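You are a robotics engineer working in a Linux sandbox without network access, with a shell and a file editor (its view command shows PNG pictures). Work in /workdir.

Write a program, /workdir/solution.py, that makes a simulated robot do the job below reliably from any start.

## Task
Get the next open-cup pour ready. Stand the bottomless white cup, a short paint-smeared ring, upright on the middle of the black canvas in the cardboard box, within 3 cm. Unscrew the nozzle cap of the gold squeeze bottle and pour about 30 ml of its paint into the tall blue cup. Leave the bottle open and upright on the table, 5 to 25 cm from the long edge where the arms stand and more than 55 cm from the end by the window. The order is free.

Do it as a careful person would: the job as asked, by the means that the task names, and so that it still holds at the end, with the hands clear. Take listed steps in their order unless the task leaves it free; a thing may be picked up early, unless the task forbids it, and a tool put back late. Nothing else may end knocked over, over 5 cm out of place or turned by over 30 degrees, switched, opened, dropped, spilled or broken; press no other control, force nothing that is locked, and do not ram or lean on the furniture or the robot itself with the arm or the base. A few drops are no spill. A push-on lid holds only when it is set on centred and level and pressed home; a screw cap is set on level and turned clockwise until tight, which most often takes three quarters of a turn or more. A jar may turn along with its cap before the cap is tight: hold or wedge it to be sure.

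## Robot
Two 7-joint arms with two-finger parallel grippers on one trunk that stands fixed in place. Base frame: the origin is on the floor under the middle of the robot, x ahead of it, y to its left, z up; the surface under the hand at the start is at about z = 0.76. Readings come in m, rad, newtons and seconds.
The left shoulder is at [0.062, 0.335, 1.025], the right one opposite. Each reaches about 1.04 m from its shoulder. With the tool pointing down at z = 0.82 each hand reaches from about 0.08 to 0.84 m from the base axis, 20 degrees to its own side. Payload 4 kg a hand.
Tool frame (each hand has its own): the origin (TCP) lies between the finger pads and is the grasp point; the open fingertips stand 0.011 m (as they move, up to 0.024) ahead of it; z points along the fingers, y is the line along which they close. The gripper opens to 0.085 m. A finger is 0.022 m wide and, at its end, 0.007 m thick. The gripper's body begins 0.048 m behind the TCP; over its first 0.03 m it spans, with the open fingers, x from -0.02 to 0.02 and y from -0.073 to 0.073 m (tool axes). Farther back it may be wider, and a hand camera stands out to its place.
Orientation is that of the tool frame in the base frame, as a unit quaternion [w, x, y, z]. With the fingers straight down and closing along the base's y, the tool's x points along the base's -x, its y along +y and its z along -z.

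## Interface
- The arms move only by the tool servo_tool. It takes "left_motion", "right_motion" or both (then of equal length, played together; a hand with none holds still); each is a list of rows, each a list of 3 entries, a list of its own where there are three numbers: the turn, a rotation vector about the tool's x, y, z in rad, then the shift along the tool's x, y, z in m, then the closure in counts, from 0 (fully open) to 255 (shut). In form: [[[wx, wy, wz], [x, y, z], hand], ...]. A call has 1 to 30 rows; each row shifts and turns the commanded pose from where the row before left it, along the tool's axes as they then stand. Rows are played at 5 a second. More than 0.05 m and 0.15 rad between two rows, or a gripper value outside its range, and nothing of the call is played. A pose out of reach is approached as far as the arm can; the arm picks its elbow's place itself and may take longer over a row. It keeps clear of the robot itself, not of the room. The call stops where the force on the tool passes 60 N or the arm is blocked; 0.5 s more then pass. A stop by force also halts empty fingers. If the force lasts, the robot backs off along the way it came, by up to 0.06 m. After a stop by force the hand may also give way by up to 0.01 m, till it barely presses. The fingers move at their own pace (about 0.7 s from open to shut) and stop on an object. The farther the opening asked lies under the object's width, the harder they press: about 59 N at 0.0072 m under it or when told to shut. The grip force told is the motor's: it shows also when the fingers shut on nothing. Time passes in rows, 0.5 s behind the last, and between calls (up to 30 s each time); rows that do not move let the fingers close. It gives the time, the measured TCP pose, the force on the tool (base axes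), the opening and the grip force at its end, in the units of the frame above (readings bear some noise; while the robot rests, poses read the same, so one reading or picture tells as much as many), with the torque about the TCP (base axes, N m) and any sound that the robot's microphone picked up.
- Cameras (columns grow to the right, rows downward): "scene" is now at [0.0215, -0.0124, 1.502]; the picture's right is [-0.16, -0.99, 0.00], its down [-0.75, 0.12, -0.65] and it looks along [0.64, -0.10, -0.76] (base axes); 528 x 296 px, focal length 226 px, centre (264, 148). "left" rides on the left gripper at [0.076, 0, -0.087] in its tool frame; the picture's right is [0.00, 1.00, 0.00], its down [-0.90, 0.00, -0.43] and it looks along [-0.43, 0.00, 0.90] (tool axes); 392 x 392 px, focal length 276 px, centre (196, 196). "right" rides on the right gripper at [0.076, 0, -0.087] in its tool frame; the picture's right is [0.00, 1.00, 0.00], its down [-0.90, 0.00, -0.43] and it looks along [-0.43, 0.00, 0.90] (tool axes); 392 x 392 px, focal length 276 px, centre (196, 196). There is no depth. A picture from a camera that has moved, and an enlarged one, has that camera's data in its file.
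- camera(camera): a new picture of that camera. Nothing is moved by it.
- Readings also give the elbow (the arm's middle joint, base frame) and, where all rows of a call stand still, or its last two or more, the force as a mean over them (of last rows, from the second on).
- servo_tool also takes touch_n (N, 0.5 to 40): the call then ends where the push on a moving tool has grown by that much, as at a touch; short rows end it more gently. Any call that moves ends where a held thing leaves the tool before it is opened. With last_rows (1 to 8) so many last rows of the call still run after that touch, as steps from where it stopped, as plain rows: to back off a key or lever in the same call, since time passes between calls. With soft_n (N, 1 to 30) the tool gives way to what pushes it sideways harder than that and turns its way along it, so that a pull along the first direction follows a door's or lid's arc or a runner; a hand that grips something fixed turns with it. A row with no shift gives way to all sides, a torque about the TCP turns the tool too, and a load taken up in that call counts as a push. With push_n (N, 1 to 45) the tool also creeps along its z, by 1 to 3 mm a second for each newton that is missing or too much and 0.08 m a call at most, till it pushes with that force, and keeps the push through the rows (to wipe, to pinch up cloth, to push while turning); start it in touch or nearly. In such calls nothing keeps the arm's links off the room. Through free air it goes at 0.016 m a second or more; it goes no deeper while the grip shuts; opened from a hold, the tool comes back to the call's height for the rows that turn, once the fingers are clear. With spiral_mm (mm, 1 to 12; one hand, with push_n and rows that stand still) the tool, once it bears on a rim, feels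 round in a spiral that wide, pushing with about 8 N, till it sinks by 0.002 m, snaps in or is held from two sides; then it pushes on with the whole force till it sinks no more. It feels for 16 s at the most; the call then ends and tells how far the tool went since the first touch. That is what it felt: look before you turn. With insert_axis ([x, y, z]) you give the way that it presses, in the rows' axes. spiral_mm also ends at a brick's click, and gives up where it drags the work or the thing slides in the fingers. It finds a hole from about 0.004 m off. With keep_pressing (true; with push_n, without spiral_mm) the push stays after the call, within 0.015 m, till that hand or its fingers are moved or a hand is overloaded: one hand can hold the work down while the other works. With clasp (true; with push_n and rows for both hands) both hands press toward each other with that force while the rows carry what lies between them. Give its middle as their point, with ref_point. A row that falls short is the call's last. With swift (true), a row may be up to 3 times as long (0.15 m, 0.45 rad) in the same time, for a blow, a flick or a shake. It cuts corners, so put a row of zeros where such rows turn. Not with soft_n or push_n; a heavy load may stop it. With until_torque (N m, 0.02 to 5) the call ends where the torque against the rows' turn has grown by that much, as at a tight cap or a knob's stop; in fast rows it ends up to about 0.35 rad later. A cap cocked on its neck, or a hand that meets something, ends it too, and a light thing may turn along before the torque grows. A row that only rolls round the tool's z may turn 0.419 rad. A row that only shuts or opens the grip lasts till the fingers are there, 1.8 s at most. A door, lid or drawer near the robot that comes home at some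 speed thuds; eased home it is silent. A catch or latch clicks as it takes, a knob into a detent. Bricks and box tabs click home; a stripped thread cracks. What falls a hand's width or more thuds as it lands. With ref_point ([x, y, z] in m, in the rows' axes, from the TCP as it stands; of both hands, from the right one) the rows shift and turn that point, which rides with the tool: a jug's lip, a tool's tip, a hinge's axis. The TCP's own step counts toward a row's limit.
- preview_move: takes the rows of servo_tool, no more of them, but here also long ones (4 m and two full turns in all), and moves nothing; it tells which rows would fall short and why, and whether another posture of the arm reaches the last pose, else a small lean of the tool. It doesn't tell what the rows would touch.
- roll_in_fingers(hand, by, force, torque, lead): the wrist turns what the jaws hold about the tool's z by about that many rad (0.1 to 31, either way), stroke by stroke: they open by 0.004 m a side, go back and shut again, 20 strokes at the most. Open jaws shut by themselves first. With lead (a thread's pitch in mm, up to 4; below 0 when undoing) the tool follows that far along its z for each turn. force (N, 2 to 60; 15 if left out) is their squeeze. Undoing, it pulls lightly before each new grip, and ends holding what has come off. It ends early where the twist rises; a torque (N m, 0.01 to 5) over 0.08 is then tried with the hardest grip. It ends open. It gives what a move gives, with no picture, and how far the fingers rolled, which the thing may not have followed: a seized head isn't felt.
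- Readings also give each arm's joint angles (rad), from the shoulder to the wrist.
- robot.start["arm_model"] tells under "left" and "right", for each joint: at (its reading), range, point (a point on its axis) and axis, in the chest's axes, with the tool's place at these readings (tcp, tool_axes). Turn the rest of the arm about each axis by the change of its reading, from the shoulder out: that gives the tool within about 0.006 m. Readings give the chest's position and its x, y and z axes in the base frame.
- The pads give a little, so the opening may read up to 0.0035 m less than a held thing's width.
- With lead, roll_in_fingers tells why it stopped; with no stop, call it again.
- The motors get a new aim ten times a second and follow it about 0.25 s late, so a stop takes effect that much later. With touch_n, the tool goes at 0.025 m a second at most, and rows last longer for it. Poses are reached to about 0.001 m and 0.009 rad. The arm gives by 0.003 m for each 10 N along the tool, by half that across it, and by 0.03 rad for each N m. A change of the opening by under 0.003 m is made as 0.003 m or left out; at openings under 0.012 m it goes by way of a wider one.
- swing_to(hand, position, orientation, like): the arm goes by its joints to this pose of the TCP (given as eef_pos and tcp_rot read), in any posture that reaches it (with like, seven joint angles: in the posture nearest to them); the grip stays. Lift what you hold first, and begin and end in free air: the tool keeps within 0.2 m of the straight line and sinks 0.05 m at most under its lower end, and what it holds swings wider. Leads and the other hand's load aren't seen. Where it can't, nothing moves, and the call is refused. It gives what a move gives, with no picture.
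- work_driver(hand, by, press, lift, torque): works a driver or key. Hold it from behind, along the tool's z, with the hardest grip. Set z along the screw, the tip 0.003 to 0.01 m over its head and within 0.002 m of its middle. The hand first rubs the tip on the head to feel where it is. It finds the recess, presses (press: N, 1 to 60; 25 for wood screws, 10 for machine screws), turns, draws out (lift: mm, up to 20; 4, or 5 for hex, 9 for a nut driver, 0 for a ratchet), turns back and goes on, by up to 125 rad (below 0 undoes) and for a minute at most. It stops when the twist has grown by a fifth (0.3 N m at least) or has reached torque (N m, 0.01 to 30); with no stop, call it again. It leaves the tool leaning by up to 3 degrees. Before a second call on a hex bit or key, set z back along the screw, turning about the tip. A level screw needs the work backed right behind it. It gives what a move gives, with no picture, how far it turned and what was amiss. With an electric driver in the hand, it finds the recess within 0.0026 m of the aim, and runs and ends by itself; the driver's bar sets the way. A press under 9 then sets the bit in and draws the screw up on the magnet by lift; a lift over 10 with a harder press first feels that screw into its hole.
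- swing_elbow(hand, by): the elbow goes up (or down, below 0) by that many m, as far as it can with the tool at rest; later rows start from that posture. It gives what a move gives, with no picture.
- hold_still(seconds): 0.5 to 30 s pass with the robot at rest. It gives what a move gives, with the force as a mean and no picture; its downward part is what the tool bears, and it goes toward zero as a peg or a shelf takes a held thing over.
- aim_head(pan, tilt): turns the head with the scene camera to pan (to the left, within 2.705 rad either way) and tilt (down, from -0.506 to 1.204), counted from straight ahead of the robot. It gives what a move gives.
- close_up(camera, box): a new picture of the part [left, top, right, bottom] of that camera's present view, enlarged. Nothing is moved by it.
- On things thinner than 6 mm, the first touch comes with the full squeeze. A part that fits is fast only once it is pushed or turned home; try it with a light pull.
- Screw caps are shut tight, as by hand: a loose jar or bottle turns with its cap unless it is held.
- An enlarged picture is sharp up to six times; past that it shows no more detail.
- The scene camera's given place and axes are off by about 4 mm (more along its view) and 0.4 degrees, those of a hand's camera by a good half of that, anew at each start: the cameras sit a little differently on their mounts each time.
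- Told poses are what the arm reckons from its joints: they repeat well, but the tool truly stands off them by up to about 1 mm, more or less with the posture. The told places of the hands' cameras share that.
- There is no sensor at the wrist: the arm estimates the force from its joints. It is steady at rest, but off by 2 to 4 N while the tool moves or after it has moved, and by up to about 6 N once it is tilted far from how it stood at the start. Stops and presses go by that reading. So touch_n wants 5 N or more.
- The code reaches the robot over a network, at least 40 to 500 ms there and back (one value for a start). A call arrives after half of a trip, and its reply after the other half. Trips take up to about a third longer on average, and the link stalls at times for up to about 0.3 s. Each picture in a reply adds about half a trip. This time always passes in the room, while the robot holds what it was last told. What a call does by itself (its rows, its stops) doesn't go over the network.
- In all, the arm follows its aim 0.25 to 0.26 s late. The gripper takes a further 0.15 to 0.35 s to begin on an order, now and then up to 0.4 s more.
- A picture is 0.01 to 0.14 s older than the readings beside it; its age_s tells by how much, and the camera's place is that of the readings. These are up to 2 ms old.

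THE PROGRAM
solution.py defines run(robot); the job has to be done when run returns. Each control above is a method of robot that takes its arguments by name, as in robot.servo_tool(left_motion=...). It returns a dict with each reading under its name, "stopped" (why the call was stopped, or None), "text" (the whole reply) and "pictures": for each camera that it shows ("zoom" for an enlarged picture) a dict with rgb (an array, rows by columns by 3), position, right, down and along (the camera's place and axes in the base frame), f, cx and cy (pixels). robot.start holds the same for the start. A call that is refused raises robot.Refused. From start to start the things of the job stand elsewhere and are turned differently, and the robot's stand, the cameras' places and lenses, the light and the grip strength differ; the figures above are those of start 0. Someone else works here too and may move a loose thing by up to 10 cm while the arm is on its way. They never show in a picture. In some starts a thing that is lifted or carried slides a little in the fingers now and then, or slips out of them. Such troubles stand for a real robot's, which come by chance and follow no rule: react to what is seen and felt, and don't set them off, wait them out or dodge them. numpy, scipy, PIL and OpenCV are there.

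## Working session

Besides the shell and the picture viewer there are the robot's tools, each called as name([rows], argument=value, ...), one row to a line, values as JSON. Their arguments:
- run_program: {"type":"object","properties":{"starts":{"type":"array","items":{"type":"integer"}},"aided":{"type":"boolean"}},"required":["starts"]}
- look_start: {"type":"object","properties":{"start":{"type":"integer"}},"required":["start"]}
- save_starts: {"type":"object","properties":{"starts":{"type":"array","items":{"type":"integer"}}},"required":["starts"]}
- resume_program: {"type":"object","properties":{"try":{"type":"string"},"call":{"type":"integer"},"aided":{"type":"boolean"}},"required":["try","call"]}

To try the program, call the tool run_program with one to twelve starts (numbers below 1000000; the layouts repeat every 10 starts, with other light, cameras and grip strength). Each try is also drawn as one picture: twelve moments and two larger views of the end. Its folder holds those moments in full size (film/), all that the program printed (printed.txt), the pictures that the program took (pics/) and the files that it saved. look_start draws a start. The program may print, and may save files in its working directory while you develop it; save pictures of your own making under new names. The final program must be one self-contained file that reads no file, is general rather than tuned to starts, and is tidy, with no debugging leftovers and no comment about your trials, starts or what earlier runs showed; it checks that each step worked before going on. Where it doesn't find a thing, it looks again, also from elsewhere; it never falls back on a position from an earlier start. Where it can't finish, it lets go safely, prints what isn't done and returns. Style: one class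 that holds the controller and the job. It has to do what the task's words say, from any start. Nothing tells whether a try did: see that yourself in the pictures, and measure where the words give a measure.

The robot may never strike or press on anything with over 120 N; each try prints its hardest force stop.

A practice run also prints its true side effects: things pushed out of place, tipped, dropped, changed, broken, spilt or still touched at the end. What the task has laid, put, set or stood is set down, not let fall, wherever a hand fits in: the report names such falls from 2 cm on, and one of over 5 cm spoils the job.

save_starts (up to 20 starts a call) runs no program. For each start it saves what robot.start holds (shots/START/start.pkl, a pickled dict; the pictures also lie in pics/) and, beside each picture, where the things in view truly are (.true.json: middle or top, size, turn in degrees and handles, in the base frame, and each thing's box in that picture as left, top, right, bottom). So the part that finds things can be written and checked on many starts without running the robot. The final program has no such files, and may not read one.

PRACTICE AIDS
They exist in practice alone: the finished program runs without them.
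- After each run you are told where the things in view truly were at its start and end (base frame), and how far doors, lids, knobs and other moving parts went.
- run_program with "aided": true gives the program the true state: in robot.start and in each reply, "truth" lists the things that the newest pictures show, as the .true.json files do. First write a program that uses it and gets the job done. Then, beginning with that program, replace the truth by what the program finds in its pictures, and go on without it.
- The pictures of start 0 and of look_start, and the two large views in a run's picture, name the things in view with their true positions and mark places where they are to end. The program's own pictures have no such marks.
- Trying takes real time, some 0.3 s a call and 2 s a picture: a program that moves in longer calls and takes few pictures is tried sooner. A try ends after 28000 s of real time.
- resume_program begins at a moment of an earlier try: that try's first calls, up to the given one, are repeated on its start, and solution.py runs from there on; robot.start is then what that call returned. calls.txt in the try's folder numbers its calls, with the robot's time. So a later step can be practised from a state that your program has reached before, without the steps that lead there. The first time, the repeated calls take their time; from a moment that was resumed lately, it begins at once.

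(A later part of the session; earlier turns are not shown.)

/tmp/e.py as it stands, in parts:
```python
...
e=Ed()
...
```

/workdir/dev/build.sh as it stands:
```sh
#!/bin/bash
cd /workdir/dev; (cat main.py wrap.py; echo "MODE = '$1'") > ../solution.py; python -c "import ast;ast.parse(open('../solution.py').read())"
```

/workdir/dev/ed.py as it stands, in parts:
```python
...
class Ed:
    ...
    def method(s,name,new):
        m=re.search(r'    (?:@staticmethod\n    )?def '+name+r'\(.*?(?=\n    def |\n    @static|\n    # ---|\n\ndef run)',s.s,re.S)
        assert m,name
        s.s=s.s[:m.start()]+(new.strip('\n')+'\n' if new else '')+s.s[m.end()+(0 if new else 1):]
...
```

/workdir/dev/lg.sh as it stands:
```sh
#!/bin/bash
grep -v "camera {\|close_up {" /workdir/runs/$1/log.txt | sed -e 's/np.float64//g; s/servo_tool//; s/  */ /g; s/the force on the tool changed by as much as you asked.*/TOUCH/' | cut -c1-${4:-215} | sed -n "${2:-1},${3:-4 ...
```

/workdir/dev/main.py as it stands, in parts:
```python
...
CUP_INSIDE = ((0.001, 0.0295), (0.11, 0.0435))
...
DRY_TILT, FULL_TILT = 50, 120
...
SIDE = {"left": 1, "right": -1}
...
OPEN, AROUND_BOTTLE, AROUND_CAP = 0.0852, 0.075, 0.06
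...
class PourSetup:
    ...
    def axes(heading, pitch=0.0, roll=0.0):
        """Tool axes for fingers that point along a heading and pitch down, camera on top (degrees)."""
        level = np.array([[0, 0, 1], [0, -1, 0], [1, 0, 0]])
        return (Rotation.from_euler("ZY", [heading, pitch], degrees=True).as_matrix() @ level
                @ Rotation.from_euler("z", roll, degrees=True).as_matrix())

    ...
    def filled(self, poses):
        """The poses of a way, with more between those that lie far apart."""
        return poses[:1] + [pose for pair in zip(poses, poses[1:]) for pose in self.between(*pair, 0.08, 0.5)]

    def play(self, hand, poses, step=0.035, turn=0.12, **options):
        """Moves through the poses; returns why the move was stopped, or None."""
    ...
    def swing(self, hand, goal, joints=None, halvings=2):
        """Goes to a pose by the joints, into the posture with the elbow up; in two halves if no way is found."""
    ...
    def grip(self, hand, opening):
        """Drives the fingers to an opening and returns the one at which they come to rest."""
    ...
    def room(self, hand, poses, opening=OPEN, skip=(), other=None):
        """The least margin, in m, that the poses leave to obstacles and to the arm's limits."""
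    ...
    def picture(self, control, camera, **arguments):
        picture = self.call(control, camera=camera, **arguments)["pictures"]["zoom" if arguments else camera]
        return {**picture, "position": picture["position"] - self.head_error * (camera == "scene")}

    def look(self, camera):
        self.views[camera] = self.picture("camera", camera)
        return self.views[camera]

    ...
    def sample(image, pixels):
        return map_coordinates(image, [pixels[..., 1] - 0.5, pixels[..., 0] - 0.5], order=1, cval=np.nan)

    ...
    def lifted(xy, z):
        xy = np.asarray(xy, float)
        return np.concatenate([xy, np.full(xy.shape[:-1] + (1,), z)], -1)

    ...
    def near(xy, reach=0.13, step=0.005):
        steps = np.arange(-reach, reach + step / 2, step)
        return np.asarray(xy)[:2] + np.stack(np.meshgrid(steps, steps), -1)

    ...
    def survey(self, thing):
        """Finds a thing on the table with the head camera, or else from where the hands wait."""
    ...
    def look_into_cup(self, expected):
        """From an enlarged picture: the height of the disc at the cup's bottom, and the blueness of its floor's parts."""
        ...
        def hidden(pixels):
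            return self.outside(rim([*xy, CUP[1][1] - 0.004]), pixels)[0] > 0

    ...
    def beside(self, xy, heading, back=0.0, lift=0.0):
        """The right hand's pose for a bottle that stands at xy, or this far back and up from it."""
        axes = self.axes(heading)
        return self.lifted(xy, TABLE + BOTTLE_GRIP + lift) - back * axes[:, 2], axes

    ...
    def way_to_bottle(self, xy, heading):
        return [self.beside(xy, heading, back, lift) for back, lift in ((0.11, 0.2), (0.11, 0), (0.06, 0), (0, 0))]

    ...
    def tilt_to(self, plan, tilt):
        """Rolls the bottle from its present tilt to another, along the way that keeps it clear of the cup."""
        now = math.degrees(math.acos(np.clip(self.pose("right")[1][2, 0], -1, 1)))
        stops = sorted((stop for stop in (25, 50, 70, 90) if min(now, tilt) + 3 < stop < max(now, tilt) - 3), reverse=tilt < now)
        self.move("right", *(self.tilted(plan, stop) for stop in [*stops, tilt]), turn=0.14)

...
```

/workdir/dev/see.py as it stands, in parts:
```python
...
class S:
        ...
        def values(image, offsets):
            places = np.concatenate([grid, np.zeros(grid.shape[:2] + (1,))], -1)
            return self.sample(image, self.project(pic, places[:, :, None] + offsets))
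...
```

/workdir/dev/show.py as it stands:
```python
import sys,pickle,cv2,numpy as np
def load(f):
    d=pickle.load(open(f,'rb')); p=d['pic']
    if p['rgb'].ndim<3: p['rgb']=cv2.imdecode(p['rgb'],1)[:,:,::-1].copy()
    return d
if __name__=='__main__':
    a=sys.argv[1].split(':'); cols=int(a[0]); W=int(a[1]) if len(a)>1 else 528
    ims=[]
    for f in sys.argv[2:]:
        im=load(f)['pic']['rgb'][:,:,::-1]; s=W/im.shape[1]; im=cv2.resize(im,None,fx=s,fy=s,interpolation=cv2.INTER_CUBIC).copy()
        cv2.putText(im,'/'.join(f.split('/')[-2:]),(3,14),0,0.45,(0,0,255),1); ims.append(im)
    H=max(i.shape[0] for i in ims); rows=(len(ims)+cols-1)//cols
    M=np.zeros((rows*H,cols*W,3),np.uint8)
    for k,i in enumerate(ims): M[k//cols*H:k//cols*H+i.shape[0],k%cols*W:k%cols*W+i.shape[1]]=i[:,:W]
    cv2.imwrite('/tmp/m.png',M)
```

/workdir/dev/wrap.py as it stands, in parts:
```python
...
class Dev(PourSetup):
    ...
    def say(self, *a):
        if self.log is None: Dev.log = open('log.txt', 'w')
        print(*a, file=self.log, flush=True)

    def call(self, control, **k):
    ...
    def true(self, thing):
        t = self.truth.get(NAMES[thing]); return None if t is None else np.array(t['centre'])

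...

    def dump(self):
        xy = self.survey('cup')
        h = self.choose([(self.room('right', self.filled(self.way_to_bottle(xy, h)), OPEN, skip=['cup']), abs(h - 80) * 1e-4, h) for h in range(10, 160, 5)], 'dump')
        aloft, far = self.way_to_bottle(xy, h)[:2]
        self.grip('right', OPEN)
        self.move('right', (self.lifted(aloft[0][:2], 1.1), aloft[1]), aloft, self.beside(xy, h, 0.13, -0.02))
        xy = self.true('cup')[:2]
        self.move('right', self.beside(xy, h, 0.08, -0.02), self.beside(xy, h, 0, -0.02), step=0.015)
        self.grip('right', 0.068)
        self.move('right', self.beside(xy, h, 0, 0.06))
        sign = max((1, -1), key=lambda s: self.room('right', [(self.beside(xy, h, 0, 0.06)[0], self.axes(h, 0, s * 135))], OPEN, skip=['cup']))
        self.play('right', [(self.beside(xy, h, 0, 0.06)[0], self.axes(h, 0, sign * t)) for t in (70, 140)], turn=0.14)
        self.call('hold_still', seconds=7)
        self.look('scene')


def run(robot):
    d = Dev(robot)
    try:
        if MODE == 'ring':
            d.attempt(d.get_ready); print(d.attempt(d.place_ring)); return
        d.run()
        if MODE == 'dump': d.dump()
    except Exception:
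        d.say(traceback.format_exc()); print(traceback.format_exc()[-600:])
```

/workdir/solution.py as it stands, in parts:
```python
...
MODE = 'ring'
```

```bash
cd /workdir/dev; for r in ../runs/013_start*; do echo -n "${r: -2}: "; grep "REL" $r/log.txt | sed -E 's/.* op ([0-9.]+) ([0-9.]+) REL ([-0-9]+) ([-0-9]+) ([-0-9]+) ?(stopped)?.*/\3,\5(\2)\6/' | tr '\n' ' '; grep -m1 REL $r/log.txt | sed -E 's/.* op ([0-9.]+).*/op \1/'; done; ./lg.sh 013_start41 12 45 200
```

```text
31: -1,9(27.6) -0,9(27.4) -1,10(25.4) -1,10(24.7) -1,11(24.9) -1,11(25.5) -1,10(25.2) -1,10(25.3) op 0.0525
32: -1,10(23.6) -1,11(23.6) -2,10(23.7) -1,10(23.5) -1,10(23.3) -1,10(23.6) -1,10(23.7) -1,10(23.6)stopped op 0.0524
33: -2,10(23.0) -2,10(23.8) -2,10(23.2) -2,10(23.6) -2,11(23.2) -2,10(23.3) -2,10(23.7) -2,10(23.8) op 0.052
35: -3,7(25.1) -4,7(25.6) -6,9(22.5) -6,9(23.3) -7,9(21.4) -8,10(18.9) -9,10(19.9) -8,9(20.3)stopped -8,9(21.5) op 0.052
36: -1,10(24.9) -1,10(25.0) -1,10(24.6) -0,10(24.7) -1,11(24.9) -0,10(24.6) 0,10(24.9) -0,11(24.3) op 0.0518
38: -3,8(24.9) -2,8(25.2) -2,8(25.5) -2,8(25.4) -3,8(25.4) -2,7(24.8) -2,7(25.2) -2,7(25.9) op 0.0525
40: -0,11(22.6) -0,11(22.5) -1,11(22.3) -3,12(19.4) -4,14(17.7) -4,14(17.8) -4,14(18.2) -4,14(17.5)stopped -3,13(18.7)stopped op 0.0515
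41: -3,8(22.4) -2,8(22.6) -2,8(22.5) -3,9(22.1) -3,8(22.4) -2,8(22.6) -3,8(22.3) -2,8(22.5)stopped op 0.0515
42: 1,11(23.6) 1,12(23.2) 2,11(23.5) 1,11(24.1) 2,11(23.3) 2,12(23.8) 1,12(23.4) 1,11(23.8)stopped op 0.0524
43: 1,12(23.4) 2,12(23.8) 2,12(22.9) 2,12(22.8) 2,13(23.6) 2,12(23.2) 2,12(23.0) 2,12(23.9) op 0.0515
44: -4,7(18.4) -5,7(19.1) -5,7(18.9) -4,7(19.2) -5,8(17.9) -4,7(18.8) -4,7(19.0)stopped op 0.0525
45: -1,10(19.6) -0,10(19.9) -2,11(17.2) -2,11(17.4) -1,11(17.3) -2,12(16.3) -2,12(16.1) -2,12(17.1) op 0.0517
 spot ring [0.4403 0.0302] [1.0] err [-1.7027 1.246 ] true [0.442 0.029 0.779]
 spot cup [ 0.3682 -0.1352] [0.96] err [-2.7805 -0.2111] true [ 0.371 -0.135 0.815]
 spot bottle [ 0.4483 -0.4563] [0.86] err [ 1.317 -4.2565] true [ 0.447 -0.452 0.839]
 choose take the ring [((0.045), 0.002)] -80 of 9
15 31.8 place_ring>pick_ring>swing swing_to left [0.4239, 0.1225, 1.0999] q [-0.1 0.1 -0.04 1.92 2.23 -1.2 -1.3 ] el 1.443 F [-1.0, 1.0, 2.5] op 0.0851 0.0 
16 32.6 place_ring>pick_ring>grip left [0.424, 0.1228, 1.0998] q [-0.1 0.1 -0.04 1.92 2.23 -1.2 -1.3 ] el 1.443 F [-0.9, 1.0, 2.3] op 0.0851 0.0 
17 34.7 place_ring>pick_ring>move left [0.4238, 0.1242, 0.8663] q [-0.11 0.6 -0.06 2.26 1.74 -0.82 -0.4 ] el 1.3739 F [-1.6, 0.1, 1.6] op 0.0851 0.1 
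 spot ring [0.4409 0.0265] [0.95] err [-1.0737 -2.5484] true [0.442 0.029 0.779]
 MOVED bottomless plastic cup [0.442, 0.029, 0.779] -> [0.394, 0.038, 0.779] tilt 0
19 35.7 place_ring>pick_ring>move left [0.431, 0.0823, 0.8333] q [-0.02 0.7 -0.12 2.24 1.54 -0.73 -0.28] el 1.3479 F [-1.4, 1.4, 2.6] op 0.0851 0.0 
 spot ring None [0.52] err None true [0.393 0.038 0.779]
TROUBLE the ring is no longer where it was
 MOVED bottomless plastic cup [0.393, 0.038, 0.779] -> [0.374, 0.042, 0.779] tilt 0
 MOVED bottomless plastic cup [0.374, 0.042, 0.779] -> [0.368, 0.043, 0.779] tilt 0
24 38.5 park>lift_clear>move left [0.4299, 0.0837, 1.121] q [ 0.02 0.09 -0.05 1.85 2.25 -1.14 -1.44] el 1.444 F [-1.3, 1.0, 2.2] op 0.0851 0.0 
25 41.8 park>swing swing_to left [0.3795, 0.4603, 1.15] q [-0.98 0.33 0.04 1.55 2.39 -1.89 -0.9 ] el 1.4231 F [-0.5, 0.7, 1.8] op 0.0851 0.0 
 spot ring [0.3676 0.0447] [0.85] err [-0.4492 1.7037] true [0.368 0.043 0.779]
 spot ring [0.3659 0.0442] [1.0] err [-2.0607 1.2165] true [0.368 0.043 0.779]
 spot cup [ 0.3684 -0.1352] [0.97] err [-2.5789 -0.2225] true [ 0.371 -0.135 0.815]
 spot bottle [ 0.4484 -0.4567] [0.88] err [ 1.4095 -4.7001] true [ 0.447 -0.452 0.839]
 choose take the ring [((0.05), 0.002)] -90 of 6
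29 45.4 place_ring>pick_ring>swing swing_to left [0.3658, 0.1381, 1.1002] q [-0.18 0.06 -0.06 1.96 2.29 -1.36 -1.15] el 1.4447 F [-0.3, 0.3, 1.5] op 0.0851 0.1 
30 46.1 place_ring>pick_ring>grip left [0.3658, 0.1382, 1.1001] q [-0.18 0.06 -0.06 1.96 2.29 -1.36 -1.15] el 1.4447 F [-0.4, 0.3, 1.5] op 0.0851 0.1 
31 48.2 place_ring>pick_ring>move left [0.3662, 0.1387, 0.8665] q [-0.16 0.58 -0.04 2.31 1.92 -0.88 -0.34] el 1.378 F [-1.8, 0.5, 2.6] op 0.0851 0.0 
 spot ring [0.3658 0.0418] [0.93] err [-2.2203 -1.2411] true [0.368 0.043 0.779]
33 49.4 place_ring>pick_ring>move left [0.3653, 0.0994, 0.834] q [-0.08 0.68 -0.11 2.33 1.71 -0.78 -0.19] el 1.352 F [-1.2, -0.6, 0.9] op 0.0851 0.0 
 spot ring [0.366 0.0415] [0.89] err [-2.0362 -1.511 ] true [0.368 0.043 0.779]
35 50.3 pick_ring>take_ring>move left [0.3666, 0.0985, 0.833] q [-0.08 0.69 -0.11 2.33 1.7 -0.77 -0.19] el 1.3509 F [-2.1, -0.6, 2.7] op 0.0851 0.0 
36 53.6 place_ring>pick_ring>take_ring left [0.3659, 0.0461, 0.7866] q [ 0.04 0.84 -0.17 2.3 1.39 -0.71 0.02] el 1.3053 F [-1.6, 0.2, 2.1] op 0.0851 0.0 
37 55.7 take_ring>take>grip left [0.3658, 0.0462, 0.787] q [ 0.04 0.84 -0.17 2.31 1.39 -0.71 0.02] el 1.305 F [-1.1, 0.5, 4.8] op 0.0513 27.9 
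38 56.4 take_ring>take>grip left [0.3658, 0.0462, 0.787] q [ 0.04 0.84 -0.17 2.31 1.39 -0.71 0.02] el 1.305 F [-1.0, 0.4, 5.0] op 0.0515 22.1 
39 58.2 place_ring>pick_ring>move left [0.365, 0.0463, 0.8494] q [ 0.01 0.65 -0.21 2.31 1.6 -0.7 -0.28] el 1.362 F [-2.3, -0.1, 1.1] op 0.0515 22.4 REL -3 -1 8 
40 60.3 place_ring>pick_ring>move left [0.3649, 0.0479, 1.1198] q [ 0.02 0.05 -0.15 1.91 2.24 -1.19 -1.39] el 1.445 F [-1.6, -0.8, 1.3] op 0.0515 22.6 REL -2 -0 8 
41 ['place_ring', 'swing'] REFUSED swing_to was refused: it found no way there; nothing moved
```

```bash
cd /workdir/dev; python - <<'E'
s=open('/workdir/dev/wrap.py').read()
s=s.replace("        d.run()\n","        if MODE == 'dump': d.place_ring = lambda: d.survey('ring')\n        d.run()\n")
open('/workdir/dev/wrap.py','w').write(s)
E
./build.sh dump
```

```text
(no output)
```

run_program(starts=[40,42,43,48], aided=true)

```text
start 40: the program ran to its end; ended at 310 s after 153 calls; force stops 0; side effects: none; picture: runs/014_start40/film.png
truly, at the start (base frame, m): bottomless plastic cup middle [0.386, 0.329, 0.779], turned -85.0 degrees; wet black canvas middle [0.918, 0.047, 0.827], turned -48.0 degrees; gold paint bottle middle [0.437, -0.163, 0.839], turned 24.0 degrees; blue rinsing cup middle [0.44, 0.029, 0.815], turned -139.0 degrees; table front edge top [0.405, -0.15, 0.76], turned -90.0 degrees; gold paint bottle nozzle cap middle [0.437, -0.163, 0.928], turned 24.0 degrees; black paint bottle nozzle cap middle [0.7, -0.502, 0.978], turned -105.0 degrees
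truly, at the end (base frame, m): bottomless plastic cup middle [0.386, 0.329, 0.779], turned -85.0 degrees; wet black canvas middle [0.918, 0.047, 0.827], turned -48.0 degrees; gold paint bottle middle [0.426, 0.005, 0.839], turned 43.0 degrees; blue rinsing cup middle [0.455, 0.123, 0.815], turned -137.0 degrees; table front edge top [0.405, -0.15, 0.76], turned -90.0 degrees; black paint bottle nozzle cap middle [0.7, -0.502, 0.978], turned -105.0 degrees; black paint bottle middle [0.7, -0.502, 0.864], turned -105.0 degrees; white mixing cup middle [0.65, -0.61, 0.808], turned -90.0 degrees
pour: the bottle has slid in the fingers
The blue cup holds about 35 ml.
The job is done.
Traceback (most recent call last):
  File "solution.py", line 1162, in run
    if MODE == 'dump': d.dump()
                       ~~~~~~^^
  File "solution.py", line 1141, in dump
    h = self.choose([(self.room('right', self.filled(self.way_to_bottle(xy, h)), OPEN, skip=['cup']), abs(h - 80) * 1e-4, h) for h in range(10, 160, 5)], 'dump')
  File "solution.py", line 1115, in choose
    c = super().choose(options, what, *a)
  File "solution.py", line 305, in choose
    raise RuntimeError(f"there is no room to {what}")
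RuntimeError: there is no room to dump

start 42: the program ran to its end; ended at 216 s after 138 calls; force stops 0; side effects: rinse cup tipped; spilled 30 ml or g; rinse cup was pushed out of place; rinse cup is still touched; something was spilt; picture: runs/014_start42/film.png
truly, at the start (base frame, m): bottomless plastic cup middle [0.467, 0.422, 0.779], turned -177.0 degrees; wet black canvas middle [0.917, -0.003, 0.827], turned -48.0 degrees; gold paint bottle middle [0.458, -0.101, 0.839], turned 74.0 degrees; blue rinsing cup middle [0.322, 0.12, 0.815], turned -85.0 degrees; table front edge top [0.405, -0.2, 0.76], turned -90.0 degrees; gold paint bottle nozzle cap middle [0.458, -0.101, 0.928], turned 74.0 degrees; black paint bottle nozzle cap middle [0.7, -0.457, 0.978], turned -105.0 degrees
truly, at the end (base frame, m): bottomless plastic cup middle [0.467, 0.422, 0.779], turned -177.0 degrees; wet black canvas middle [0.917, -0.003, 0.827], turned -48.0 degrees; gold paint bottle middle [0.428, 0.032, 0.839], turned 83.0 degrees; blue rinsing cup middle [0.323, 0.122, 0.897], turned -93.0 degrees; gold paint bottle nozzle cap middle [0.418, 0.279, 0.783], turned 33.0 degrees
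The blue cup holds about 33 ml.
The job is done.

start 43: the program ran to its end; ended at 198 s after 129 calls; force stops 0; side effects: none; picture: runs/014_start43/film.png
truly, at the start (base frame, m): bottomless plastic cup middle [0.384, 0.336, 0.779], turned 76.0 degrees; wet black canvas middle [0.918, 0.047, 0.827], turned -48.0 degrees; gold paint bottle middle [0.362, -0.232, 0.839], turned 98.0 degrees; blue rinsing cup middle [0.388, 0.067, 0.815], turned 172.0 degrees; table front edge top [0.405, -0.15, 0.76], turned -90.0 degrees; gold paint bottle nozzle cap middle [0.362, -0.232, 0.928], turned 98.0 degrees; black paint bottle nozzle cap middle [0.661, -0.45, 0.978], turned -105.0 degrees; black paint bottle middle [0.661, -0.45, 0.864], turned -105.0 degrees
truly, at the end (base frame, m): bottomless plastic cup middle [0.384, 0.336, 0.779], turned 76.0 degrees; wet black canvas middle [0.918, 0.047, 0.827], turned -48.0 degrees; gold paint bottle middle [0.424, -0.213, 0.839], turned 108.0 degrees; blue rinsing cup middle [0.388, 0.067, 0.815], turned 172.0 degrees; table front edge top [0.405, -0.15, 0.76], turned -90.0 degrees; black paint bottle nozzle cap middle [0.661, -0.45, 0.978], turned -105.0 degrees; black paint bottle middle [0.661, -0.45, 0.864], turned -105.0 degrees; white mixing cup middle [0.65, -0.61, 0.808], turned -90.0 degrees
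The blue cup holds about 31 ml.
The job is done.
Traceback (most recent call last):
  File "solution.py", line 1162, in run
    if MODE == 'dump': d.dump()
                       ~~~~~~^^
  File "solution.py", line 1141, in dump
    h = self.choose([(self.room('right', self.filled(self.way_to_bottle(xy, h)), OPEN, skip=['cup']), abs(h - 80) * 1e-4, h) for h in range(10, 160, 5)], 'dump')
  File "solution.py", line 1115, in choose
    c = super().choose(options, what, *a)
  File "solution.py", line 305, in choose
    raise RuntimeError(f"there is no room to {what}")
RuntimeError: there is no room to dump

start 48: the program ran to its end; ended at 207 s after 130 calls; force stops 0; side effects: none; picture: runs/014_start48/film.png
truly, at the start (base frame, m): bottomless plastic cup middle [0.406, 0.308, 0.779], turned 42.0 degrees; wet black canvas middle [0.867, -0.003, 0.827], turned -48.0 degrees; gold paint bottle middle [0.356, -0.217, 0.839], turned 89.0 degrees; blue rinsing cup middle [0.315, -0.016, 0.815], turned 110.0 degrees; table front edge top [0.355, -0.2, 0.76], turned -90.0 degrees; gold paint bottle nozzle cap middle [0.356, -0.217, 0.928], turned 89.0 degrees; black paint bottle nozzle cap middle [0.65, -0.531, 0.978], turned -105.0 degrees
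truly, at the end (base frame, m): bottomless plastic cup middle [0.406, 0.308, 0.779], turned 42.0 degrees; wet black canvas middle [0.867, -0.003, 0.827], turned -48.0 degrees; gold paint bottle middle [0.377, -0.113, 0.839], turned 104.0 degrees; blue rinsing cup middle [0.315, -0.016, 0.815], turned 110.0 degrees; table front edge top [0.355, -0.2, 0.76], turned -90.0 degrees; black paint bottle nozzle cap middle [0.65, -0.531, 0.978], turned -105.0 degrees; black paint bottle middle [0.65, -0.531, 0.864], turned -105.0 degrees; white mixing cup middle [0.6, -0.66, 0.808], turned -90.0 degrees
The blue cup holds about 33 ml.
The job is done.
Traceback (most recent call last):
  File "solution.py", line 1162, in run
    if MODE == 'dump': d.dump()
                       ~~~~~~^^
  File "solution.py", line 1141, in dump
    h = self.choose([(self.room('right', self.filled(self.way_to_bottle(xy, h)), OPEN, skip=['cup']), abs(h - 80) * 1e-4, h) for h in range(10, 160, 5)], 'dump')
  File "solution.py", line 1115, in choose
    c = super().choose(options, what, *a)
  File "solution.py", line 305, in choose
    raise RuntimeError(f"there is no room to {what}")
RuntimeError: there is no room to dump
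```

```bash
cd /workdir/dev; cat > fl.sh <<'E'
#!/bin/bash
grep "flow\|settled\|empty\|pour plan\|TROUBLE\|stream>tilt_to\|meter>tilt_to" /workdir/runs/$1/log.txt | sed -e 's/np.float[0-9]*//g; s/array//g; s/  */ /g' | awk '/tilt_to/{t=$2; next} {print t, $0}' | tr -d '()[],' | cut -c1-120
E
chmod +x fl.sh; for s in 40 42 43 48; do echo == $s; ./fl.sh 014_start$s; done
```

```text
== 40
  pour plan 100 1 100
 TROUBLE the bottle has slid in the fingers
  pour plan 90 1 90
  empty 0.7610183426035318 0.12236393 -0.05 -0.57 44.25 0.9 761.02 29.41 -0.16 1.0
222.7  flow 60 0.0 0.0 -0.03 -0.54 44.25 0.81 761.14 29.39 -0.13 1.0
224.6  flow 64 0.0 0.0 -0.04 -0.52 44.25 0.8 761.04 29.41 -0.14 1.0
226.6  flow 68 0.0 0.0 -0.04 -0.62 44.27 0.79 761.01 29.41 -0.16 1.0
228.5  flow 72 0.0 0.0 -0.03 -0.57 44.26 0.78 760.98 29.42 -0.14 1.0
230.5  flow 76 0.0 0.0 -0.05 -0.57 44.27 0.78 761.05 29.4  -0.16 1.0
232.5  flow 78.0 0.0 0.0 -0.04 -0.58 44.26 0.76 761.04 29.4  -0.15 1.0
234.4  flow 80.0 0.0 0.0 -0.03 -0.55 44.26 0.76 761.14 29.38 -0.17 1.0
236.4  flow 82.0 0.0 0.0 -0.07 -0.58 44.27 0.76 760.98 29.42 -0.14 1.0
238.4  flow 84.0 0.0 0.0 -0.05 -0.57 44.27 0.78 761.01 29.41 -0.17 1.0
240.4  flow 86.0 0.0 0.0 -0.04 -0.59 44.27 0.76 761.01 29.4  -0.16 1.0
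242.4  flow 88.0 0.0 0.0 -0.07 -0.57 44.27 0.75 761.03 29.39 -0.15 1.0
244.4  flow 90.0 0.0 0.0 -0.05 -0.6  44.28 0.78 761.05 29.39 -0.16 1.0
246.4  flow 92.0 1.8 0.46 -0.05 -0.59 44.28 0.79 760.92 29.43 -0.16 1.0
248.4  flow 94.0 7.5 1.88 -0.06 -0.55 44.27 0.74 761.18 29.31 -0.24 0.98
250.4  flow 94.4 11.6 2.45 -0.05 -0.59 44.27 0.75 764.18 29.88 0.97 0.7
252.4  flow 94.1 25.4 4.47 -0.06 -0.54 44.26 0.76 769.95 29.26 0.41 0.82
255.4  settled 21.6 -0.02 -0.56 44.27 0.8 768.65 30.25 0.2  1.0
261.9  flow 94.1 21.6 0.0 -0.04 -0.58 44.26 0.78 768.65 30.25 0.16 1.0
263.8  flow 96.1 20.6 0.0 -0.04 -0.6  44.27 0.76 768.33 30.45 0.03 0.95
265.9  flow 98.1 26.2 1.19 -0.03 -0.56 44.25 0.75 770.24 30.65 -0.17 0.93
267.9  flow 97.9 34.2 3.29 -0.04 -0.57 44.27 0.74 772.89 30.77 -0.08 0.89
271.0  settled 34.5 -0.02 -0.57 44.27 0.81 773.01 31.49 -0.2  1.0
== 42
  pour plan 90 -1 90
  empty 0.7614068314563034 0.27024418 -0.13 -0.71 43.89 0.81 761.41 29.21 0.01 1.0
132.0  flow 60 0.0 0.0 -0.13 -0.76 43.91 0.8 761.51 29.2  -0.05 1.0
133.0  flow 64 0.0 0.0 -0.13 -0.72 43.89 0.79 761.37 29.23 -0.04 1.0
133.9  flow 68 0.0 0.0 -0.18 -0.71 43.89 0.79 761.53 29.2  -0.06 1.0
134.8  flow 72 0.0 0.0 -0.15 -0.74 43.89 0.8 761.22 29.26 -0.02 1.0
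135.7  flow 76 0.0 0.0 -0.2  -0.73 43.88 0.79 761.4  29.23 -0.03 1.0
136.7  flow 78.0 0.0 0.0 -0.18 -0.72 43.88 0.79 761.3  29.24 -0.07 1.0
137.6  flow 80.0 0.0 0.0 -0.16 -0.73 43.89 0.79 761.37 29.23 -0.05 1.0
138.5  flow 82.0 0.0 0.0 -0.18 -0.74 43.89 0.76 761.22 29.26 -0.05 1.0
139.5  flow 84.0 0.0 0.0 -0.17 -0.75 43.89 0.78 761.36 29.23 -0.05 1.0
140.4  flow 86.0 0.0 0.0 -0.21 -0.82 43.88 0.76 761.38 29.2  -0.04 1.0
141.3  flow 88.0 0.0 0.0 -0.2  -0.69 43.89 0.78 761.45 29.22 -0.05 1.0
142.2  flow 90.0 0.0 0.0 -0.19 -0.75 43.89 0.8 761.45 29.2  -0.05 1.0
143.2  flow 92.0 0.0 0.0 -0.17 -0.76 43.87 0.8 761.12 29.28 -0.08 1.0
144.1  flow 94.0 0.0 0.0 -0.19 -0.74 43.89 0.8 761.48 29.21 -0.05 1.0
145.1  flow 96.0 2.7 1.46 -0.18 -0.74 43.88 0.79 761.41 29.2  -0.03 1.0
146.0  flow 96.9 4.9 2.59 -0.16 -0.75 43.89 0.79 759.26 29.94 -0.39 0.9
147.1  flow 96.4 8.7 3.0 -0.25 -0.75 43.88 0.8 759.16 30.19 -0.77 0.78
148.1  flow 95.5 10.4 2.65 -0.15 -0.76 43.89 0.79 760.04 30.31 -1.09 0.63
149.0  flow 94.9 11.1 1.29 -0.18 -0.75 43.87 0.79 763.24 29.85 -1.1  0.7
150.0  flow 96.0 11.8 0.7 -0.2  -0.73 43.88 0.79 767.83 29.04 -1.03 0.7
151.1  flow 97.8 12.3 0.53 -0.19 -0.79 43.89 0.79 768.59 28.92 -1.  0.82
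152.0  flow 99.8 24.4 6.09 -0.18 -0.75 43.89 0.78 770.  28.96 -1.01 0.84
154.2  settled 20.8 -0.16 -0.73 43.9 0.81 768.77 30.2  0.06 1.0
159.3  flow 99.8 20.8 0.0 -0.18 -0.74 43.89 0.78 768.78 30.21 0.03 1.0
160.3  flow 101.8 21.1 0.27 -0.16 -0.75 43.89 0.8 768.88 30.36 -0.03 0.98
161.2  flow 103.8 26.5 2.92 -0.2  -0.74 43.88 0.78 770.71 30.41 -0.05 0.95
162.1  flow 101.5 28.1 3.88 -0.15 -0.76 43.89 0.79 771.25 30.7  -0.04 1.0
164.2  settled 32.6 -0.14 -0.75 43.9 0.81 772.77 30.51 0.01 1.0
== 43
  pour plan 110 1 110
  empty 0.759668268213672 0.22176367  0.17 -0.62 44.22 0.9 759.67 29.53 -0.37 1.0
130.9  flow 60 0.0 0.0  0.08 -0.64 44.2 0.79 759.86 29.49 -0.37 1.0
131.9  flow 64 0.0 0.0  0.17 -0.66 44.22 0.79 759.73 29.51 -0.36 1.0
132.8  flow 68 0.0 0.0  0.14 -0.66 44.2 0.78 759.73 29.51 -0.36 1.0
133.8  flow 72 0.0 0.0  0.15 -0.65 44.21 0.79 759.7  29.51 -0.36 1.0
134.8  flow 76 0.0 0.0  0.15 -0.63 44.21 0.76 759.83 29.52 -0.35 1.0
135.7  flow 78.0 0.0 0.0  0.18 -0.61 44.2 0.76 759.86 29.48 -0.35 1.0
136.6  flow 80.0 0.0 0.0  0.16 -0.63 44.2 0.75 759.9  29.47 -0.34 1.0
137.6  flow 82.0 0.0 0.0  0.18 -0.7  44.22 0.78 759.79 29.53 -0.36 1.0
138.5  flow 84.0 0.0 0.0  0.15 -0.64 44.21 0.76 759.75 29.52 -0.37 1.0
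139.4  flow 86.0 0.0 0.0  0.15 -0.64 44.2 0.76 759.84 29.5  -0.35 1.0
140.4  flow 88.0 0.0 0.0  0.12 -0.66 44.22 0.8 759.89 29.47 -0.36 1.0
141.3  flow 90.0 0.0 0.0  0.16 -0.65 44.21 0.79 759.86 29.5  -0.37 1.0
142.2  flow 92.0 0.0 0.0  0.19 -0.66 44.2 0.8 759.8  29.49 -0.34 1.0
143.1  flow 94.0 0.9 0.48  0.15 -0.65 44.2 0.79 759.56 29.55 -0.37 1.0
144.0  flow 96.0 4.8 2.68  0.18 -0.7  44.22 0.78 759.76 29.47 -0.41 1.0
144.9  flow 95.4 8.9 4.49  0.16 -0.65 44.2 0.79 757.72 30.21 -0.05 0.9
145.9  flow 92.7 10.6 3.03  0.14 -0.63 44.2 0.8 757.24 30.75 0.58 0.9
146.8  flow 91.7 11.2 1.19  0.15 -0.66 44.21 0.79 757.65 30.92 0.84 0.71
147.8  flow 92.9 11.6 0.5  0.14 -0.64 44.2 0.79 758.43 30.71 0.78 0.62
148.7  flow 94.9 11.6 0.22  0.15 -0.64 44.2 0.79 758.02 30.61 0.59 0.59
149.7  flow 96.9 11.7 0.05  0.16 -0.61 44.21 0.8 759.71 30.56 0.88 0.67
150.7  flow 98.9 25.4 6.9  0.16 -0.64 44.19 0.79 768.6  29.26 0.73 0.88
152.9  settled 21.1  0.15 -0.65 44.21 0.79 767.14 30.7  -0.33 1.0
158.1  flow 98.9 20.8 0.0  0.11 -0.62 44.2 0.75 767.05 30.73 -0.32 1.0
159.0  flow 100.9 23.2 2.58  0.17 -0.7  44.22 0.79 767.84 30.52 -0.23 1.0
159.9  flow 99.8 30.9 5.58  0.14 -0.65 44.2 0.76 770.45 30.88 -0.25 0.98
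162.0  settled 30.6  0.16 -0.63 44.2 0.79 770.37 30.99 -0.24 1.0
== 48
  pour plan 120 1 120
  empty 0.7617823054891272 0.29320174  0.1 -0.2 44.34 0.88 761.78 29.3  0.31 1.0
134.3  flow 60 0.0 0.0  0.01 -0.15 44.35 0.88 761.83 29.29 0.29 1.0
135.6  flow 64 0.0 0.0  0.1  -0.18 44.35 0.85 761.88 29.26 0.29 1.0
136.8  flow 68 0.0 0.0  0.04 -0.16 44.35 0.82 761.71 29.33 0.3  1.0
138.0  flow 72 0.0 0.0  0.11 -0.18 44.35 0.82 761.88 29.29 0.29 1.0
139.2  flow 76 0.0 0.0  0.12 -0.15 44.36 0.8 761.94 29.28 0.29 1.0
140.5  flow 78.0 0.0 0.0  0.13 -0.19 44.35 0.82 762.02 29.25 0.28 1.0
141.7  flow 80.0 0.0 0.0  0.1  -0.21 44.36 0.82 761.67 29.33 0.29 1.0
142.9  flow 82.0 0.0 0.0  0.1  -0.18 44.35 0.84 762.08 29.23 0.3  1.0
144.3  flow 84.0 0.0 0.0  0.15 -0.26 44.35 0.82 761.8  29.29 0.31 1.0
145.5  flow 86.0 0.0 0.0  0.11 -0.18 44.34 0.8 761.74 29.29 0.31 1.0
146.9  flow 88.0 0.0 0.0  0.13 -0.2  44.36 0.8 761.73 29.33 0.29 1.0
148.0  flow 90.0 0.0 0.0  0.13 -0.16 44.34 0.78 761.76 29.3  0.31 1.0
149.2  flow 92.0 0.0 0.0  0.11 -0.2  44.34 0.76 761.74 29.29 0.3  1.0
150.5  flow 94.0 4.7 1.89  0.12 -0.2  44.34 0.8 761.34 29.45 0.4  0.95
151.7  flow 94.4 7.6 3.04  0.03 -0.15 44.32 0.78 760.49 30.21 1.12 0.71
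152.9  flow 93.4 10.4 2.37  0.09 -0.18 44.34 0.78 767.  29.26 1.34 0.7
154.1  flow 93.2 11.6 1.65  0.03 -0.19 44.35 0.79 768.32 29.19 1.24 0.8
155.4  flow 93.8 12.1 0.7  0.13 -0.17 44.34 0.79 768.25 29.42 1.19 0.77
156.6  flow 95.6 23.6 4.75  0.13 -0.2  44.34 0.78 770.1  29.23 1.1  0.89
157.8  flow 91.8 21.4 3.87  0.06 -0.17 44.33 0.76 769.36 29.92 0.69 0.95
159.0  flow 89.8 18.9 0.0  0.14 -0.15 44.32 0.81 768.49 30.26 0.6  0.98
160.2  flow 91.8 18.6 0.0  0.15 -0.15 44.34 0.79 768.4  30.33 0.56 0.95
161.4  flow 93.8 19.3 0.18  0.11 -0.16 44.34 0.79 768.64 30.26 0.57 0.95
162.7  flow 95.8 19.1 0.21  0.11 -0.19 44.34 0.79 768.58 30.29 0.7  0.95
163.9  flow 97.8 22.4 1.23  0.13 -0.18 44.33 0.8 769.71 30.32 0.39 1.0
165.1  flow 98.6 24.8 2.37  0.12 -0.17 44.33 0.76 770.52 30.73 0.41 1.0
166.3  flow 97.3 28.1 2.37  0.12 -0.21 44.34 0.78 771.64 30.91 0.4  1.0
168.6  settled 32.9  0.03 -0.18 44.35 0.9 773.23 31.08 0.21 1.0
```

```bash
cd /workdir/dev; python - <<'E'
import glob,cv2,numpy as np
from show import load
rows=[]
for s,t0,t1 in ((42,145,165),(43,144,163)):
    ims=[]
    for f in sorted(glob.glob(f'../runs/014_start{s}/p[0-9]*.pkl')):
        d=load(f)
        if 'look_into_cup' in d['who'] and t0<=d['s']['clock']<=t1:
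            im=cv2.resize(d['pic']['rgb'][:,:,::-1],(260,260),interpolation=cv2.INTER_AREA).copy(); cv2.putText(im,f"{s} {d['s']['clock']}",(3,14),0,0.5,(0,0,255),1); ims.append(im)
    ims=ims[:9]+ims[-3:]
    rows+= [np.hstack(ims[:6]),np.hstack(ims[6:12])]
cv2.imwrite('/tmp/m.png',np.vstack(rows))
E
```

```text
(no output)
```

View /tmp/m.png

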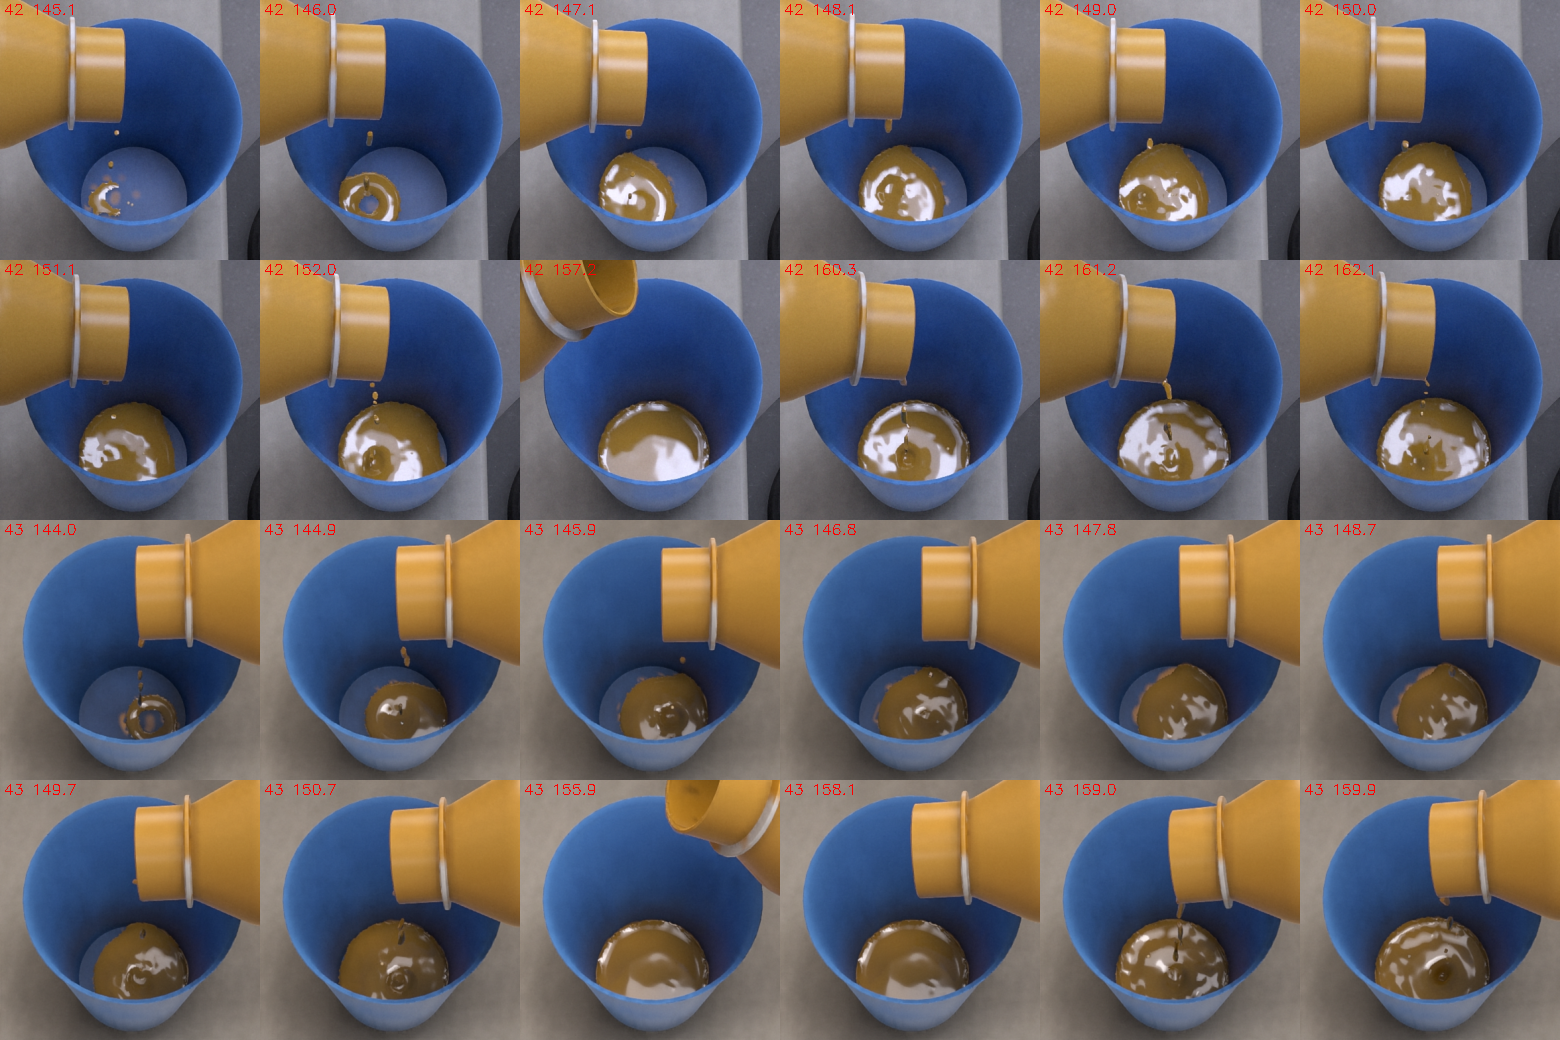

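```bash
cd /workdir/dev; ./e <<'E'
e.rep("""        return values[0] if share > 0.3 else None, self.sample(image, floor[~hidden(floor)])""",
"""        rays = np.linalg.norm(picture["position"][:2] - xy) + values[1], picture["position"][2] - values[0]
        slant, taper = rays[0] / rays[1], np.polyfit(*zip(*CUP_INSIDE), 1)[0]
        level = (slant * values[0] + values[1]) / (slant + taper)  # where the disc's far edge meets the wall
        return level if share > 0.3 else None, self.sample(image, floor[~hidden(floor)])""")
e.rep("self.lifted(floor, self.empty[0] if self.empty else values[0])","self.lifted(floor, self.floor)")
e.rep("        floor = self.near(xy, CUP_INSIDE[0][1], 0.002).reshape(-1, 2)\n","        if self.empty is None:\n            self.floor = values[0]\n        floor = self.near(xy, CUP_INSIDE[0][1], 0.002).reshape(-1, 2)\n")
e.method('gauge','''
    def gauge(self, xy):
        """How many ml of paint lie in the cup: from the puddle's size at first, and then from its level."""
        level, tints = self.look_into_cup(xy)
        covered = np.mean(tints < self.empty[1] - 0.09)
        puddle = np.interp(covered, *zip(*PUDDLE))
        if covered < 0.9 or level is None:
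            return puddle
        depth = level - self.empty[0]
        radius = np.interp(CUP_INSIDE[0][0] + depth / 2, *zip(*CUP_INSIDE))
        return max(puddle, 1e6 * math.pi * radius ** 2 * (depth - MENISCUS))
''')
e.rep("""# The pour: the dose and the puddle that just covers the cup's floor in ml, tilts in degrees.
DOSE, PUDDLE = 30.0, 13.0
""","""# The pour: amounts in ml, tilts in degrees. A puddle lists (share of the cup's floor, amount).
DOSE = 30.0
PUDDLE = ((0.0, 0.0), (0.7, 8.0), (0.85, 11.5), (1.0, 16.0))
MENISCUS = 0.001
""")
e.method('stream','''
    def stream(self, plan, tilt):
        """Steers the tilt for a slow, even flow until the dose is about in; returns the last tilt."""
        readings = []
        for _ in range(120):
            self.tilt_to(plan, tilt)
            self.poured = self.gauge(plan[0])
            readings.append((self.state["clock"], self.poured))
            rate = max(0.0, np.polyfit(*zip(*readings[-3:]), 1)[0]) if len(readings) > 1 else 0.0
            self.say("    flow", round(tilt, 1), round(self.poured, 1), round(rate, 2), self.last_share)  # DEV
            if self.poured + 0.5 + 1.8 * rate > DOSE or tilt > FULL_TILT:
                break
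            wanted = np.clip((DOSE - self.poured) / 5, 1.0, 2.2)
            tilt += 2.5 if self.poured < 0.3 else np.clip(wanted - rate, -4, 1.2)
        return tilt
''')
E
python - <<'E'
s=open('/workdir/dev/wrap.py').read()
a=s.index("    def dump(self):"); b=s.index("def run(robot)")
s=s[:a]+'''    def dump(self):
        xy = self.survey('cup'); self.places.pop('cap', None); self.places.pop('ring', None)
        hand, h = max(((hand, SIDE[hand] * -h) for hand in SIDE for h in range(10, 160, 5)), key=lambda o: self.room(o[0], self.filled(self.way_to_bottle(xy, o[1])), OPEN, skip=['cup']))
        aloft, far = self.way_to_bottle(xy, h)[:2]
        self.grip(hand, OPEN)
        self.swing(hand, (self.lifted(aloft[0][:2], 1.1), aloft[1]))
        self.play(hand, [aloft, self.beside(xy, h, 0.13, -0.02)])
        xy = self.true('cup')[:2]
        self.play(hand, [self.beside(xy, h, 0.08, -0.02), self.beside(xy, h, 0, -0.02)], step=0.015)
        self.grip(hand, 0.068)
        self.play(hand, [self.beside(xy, h, 0, 0.08)])
        sign = max((1, -1), key=lambda s: self.room(hand, [(self.beside(xy, h, 0, 0.08)[0], self.axes(h, 0, s * 150))], OPEN, skip=['cup']))
        self.play(hand, [(self.beside(xy, h, 0, 0.08)[0], self.axes(h, 0, sign * t)) for t in (70, 150)], turn=0.14)
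        self.call('hold_still', seconds=7)
        self.look('scene')


'''+s[b:]
open('/workdir/dev/wrap.py','w').write(s)
E
./build.sh dump
```

```text
(no output)
```

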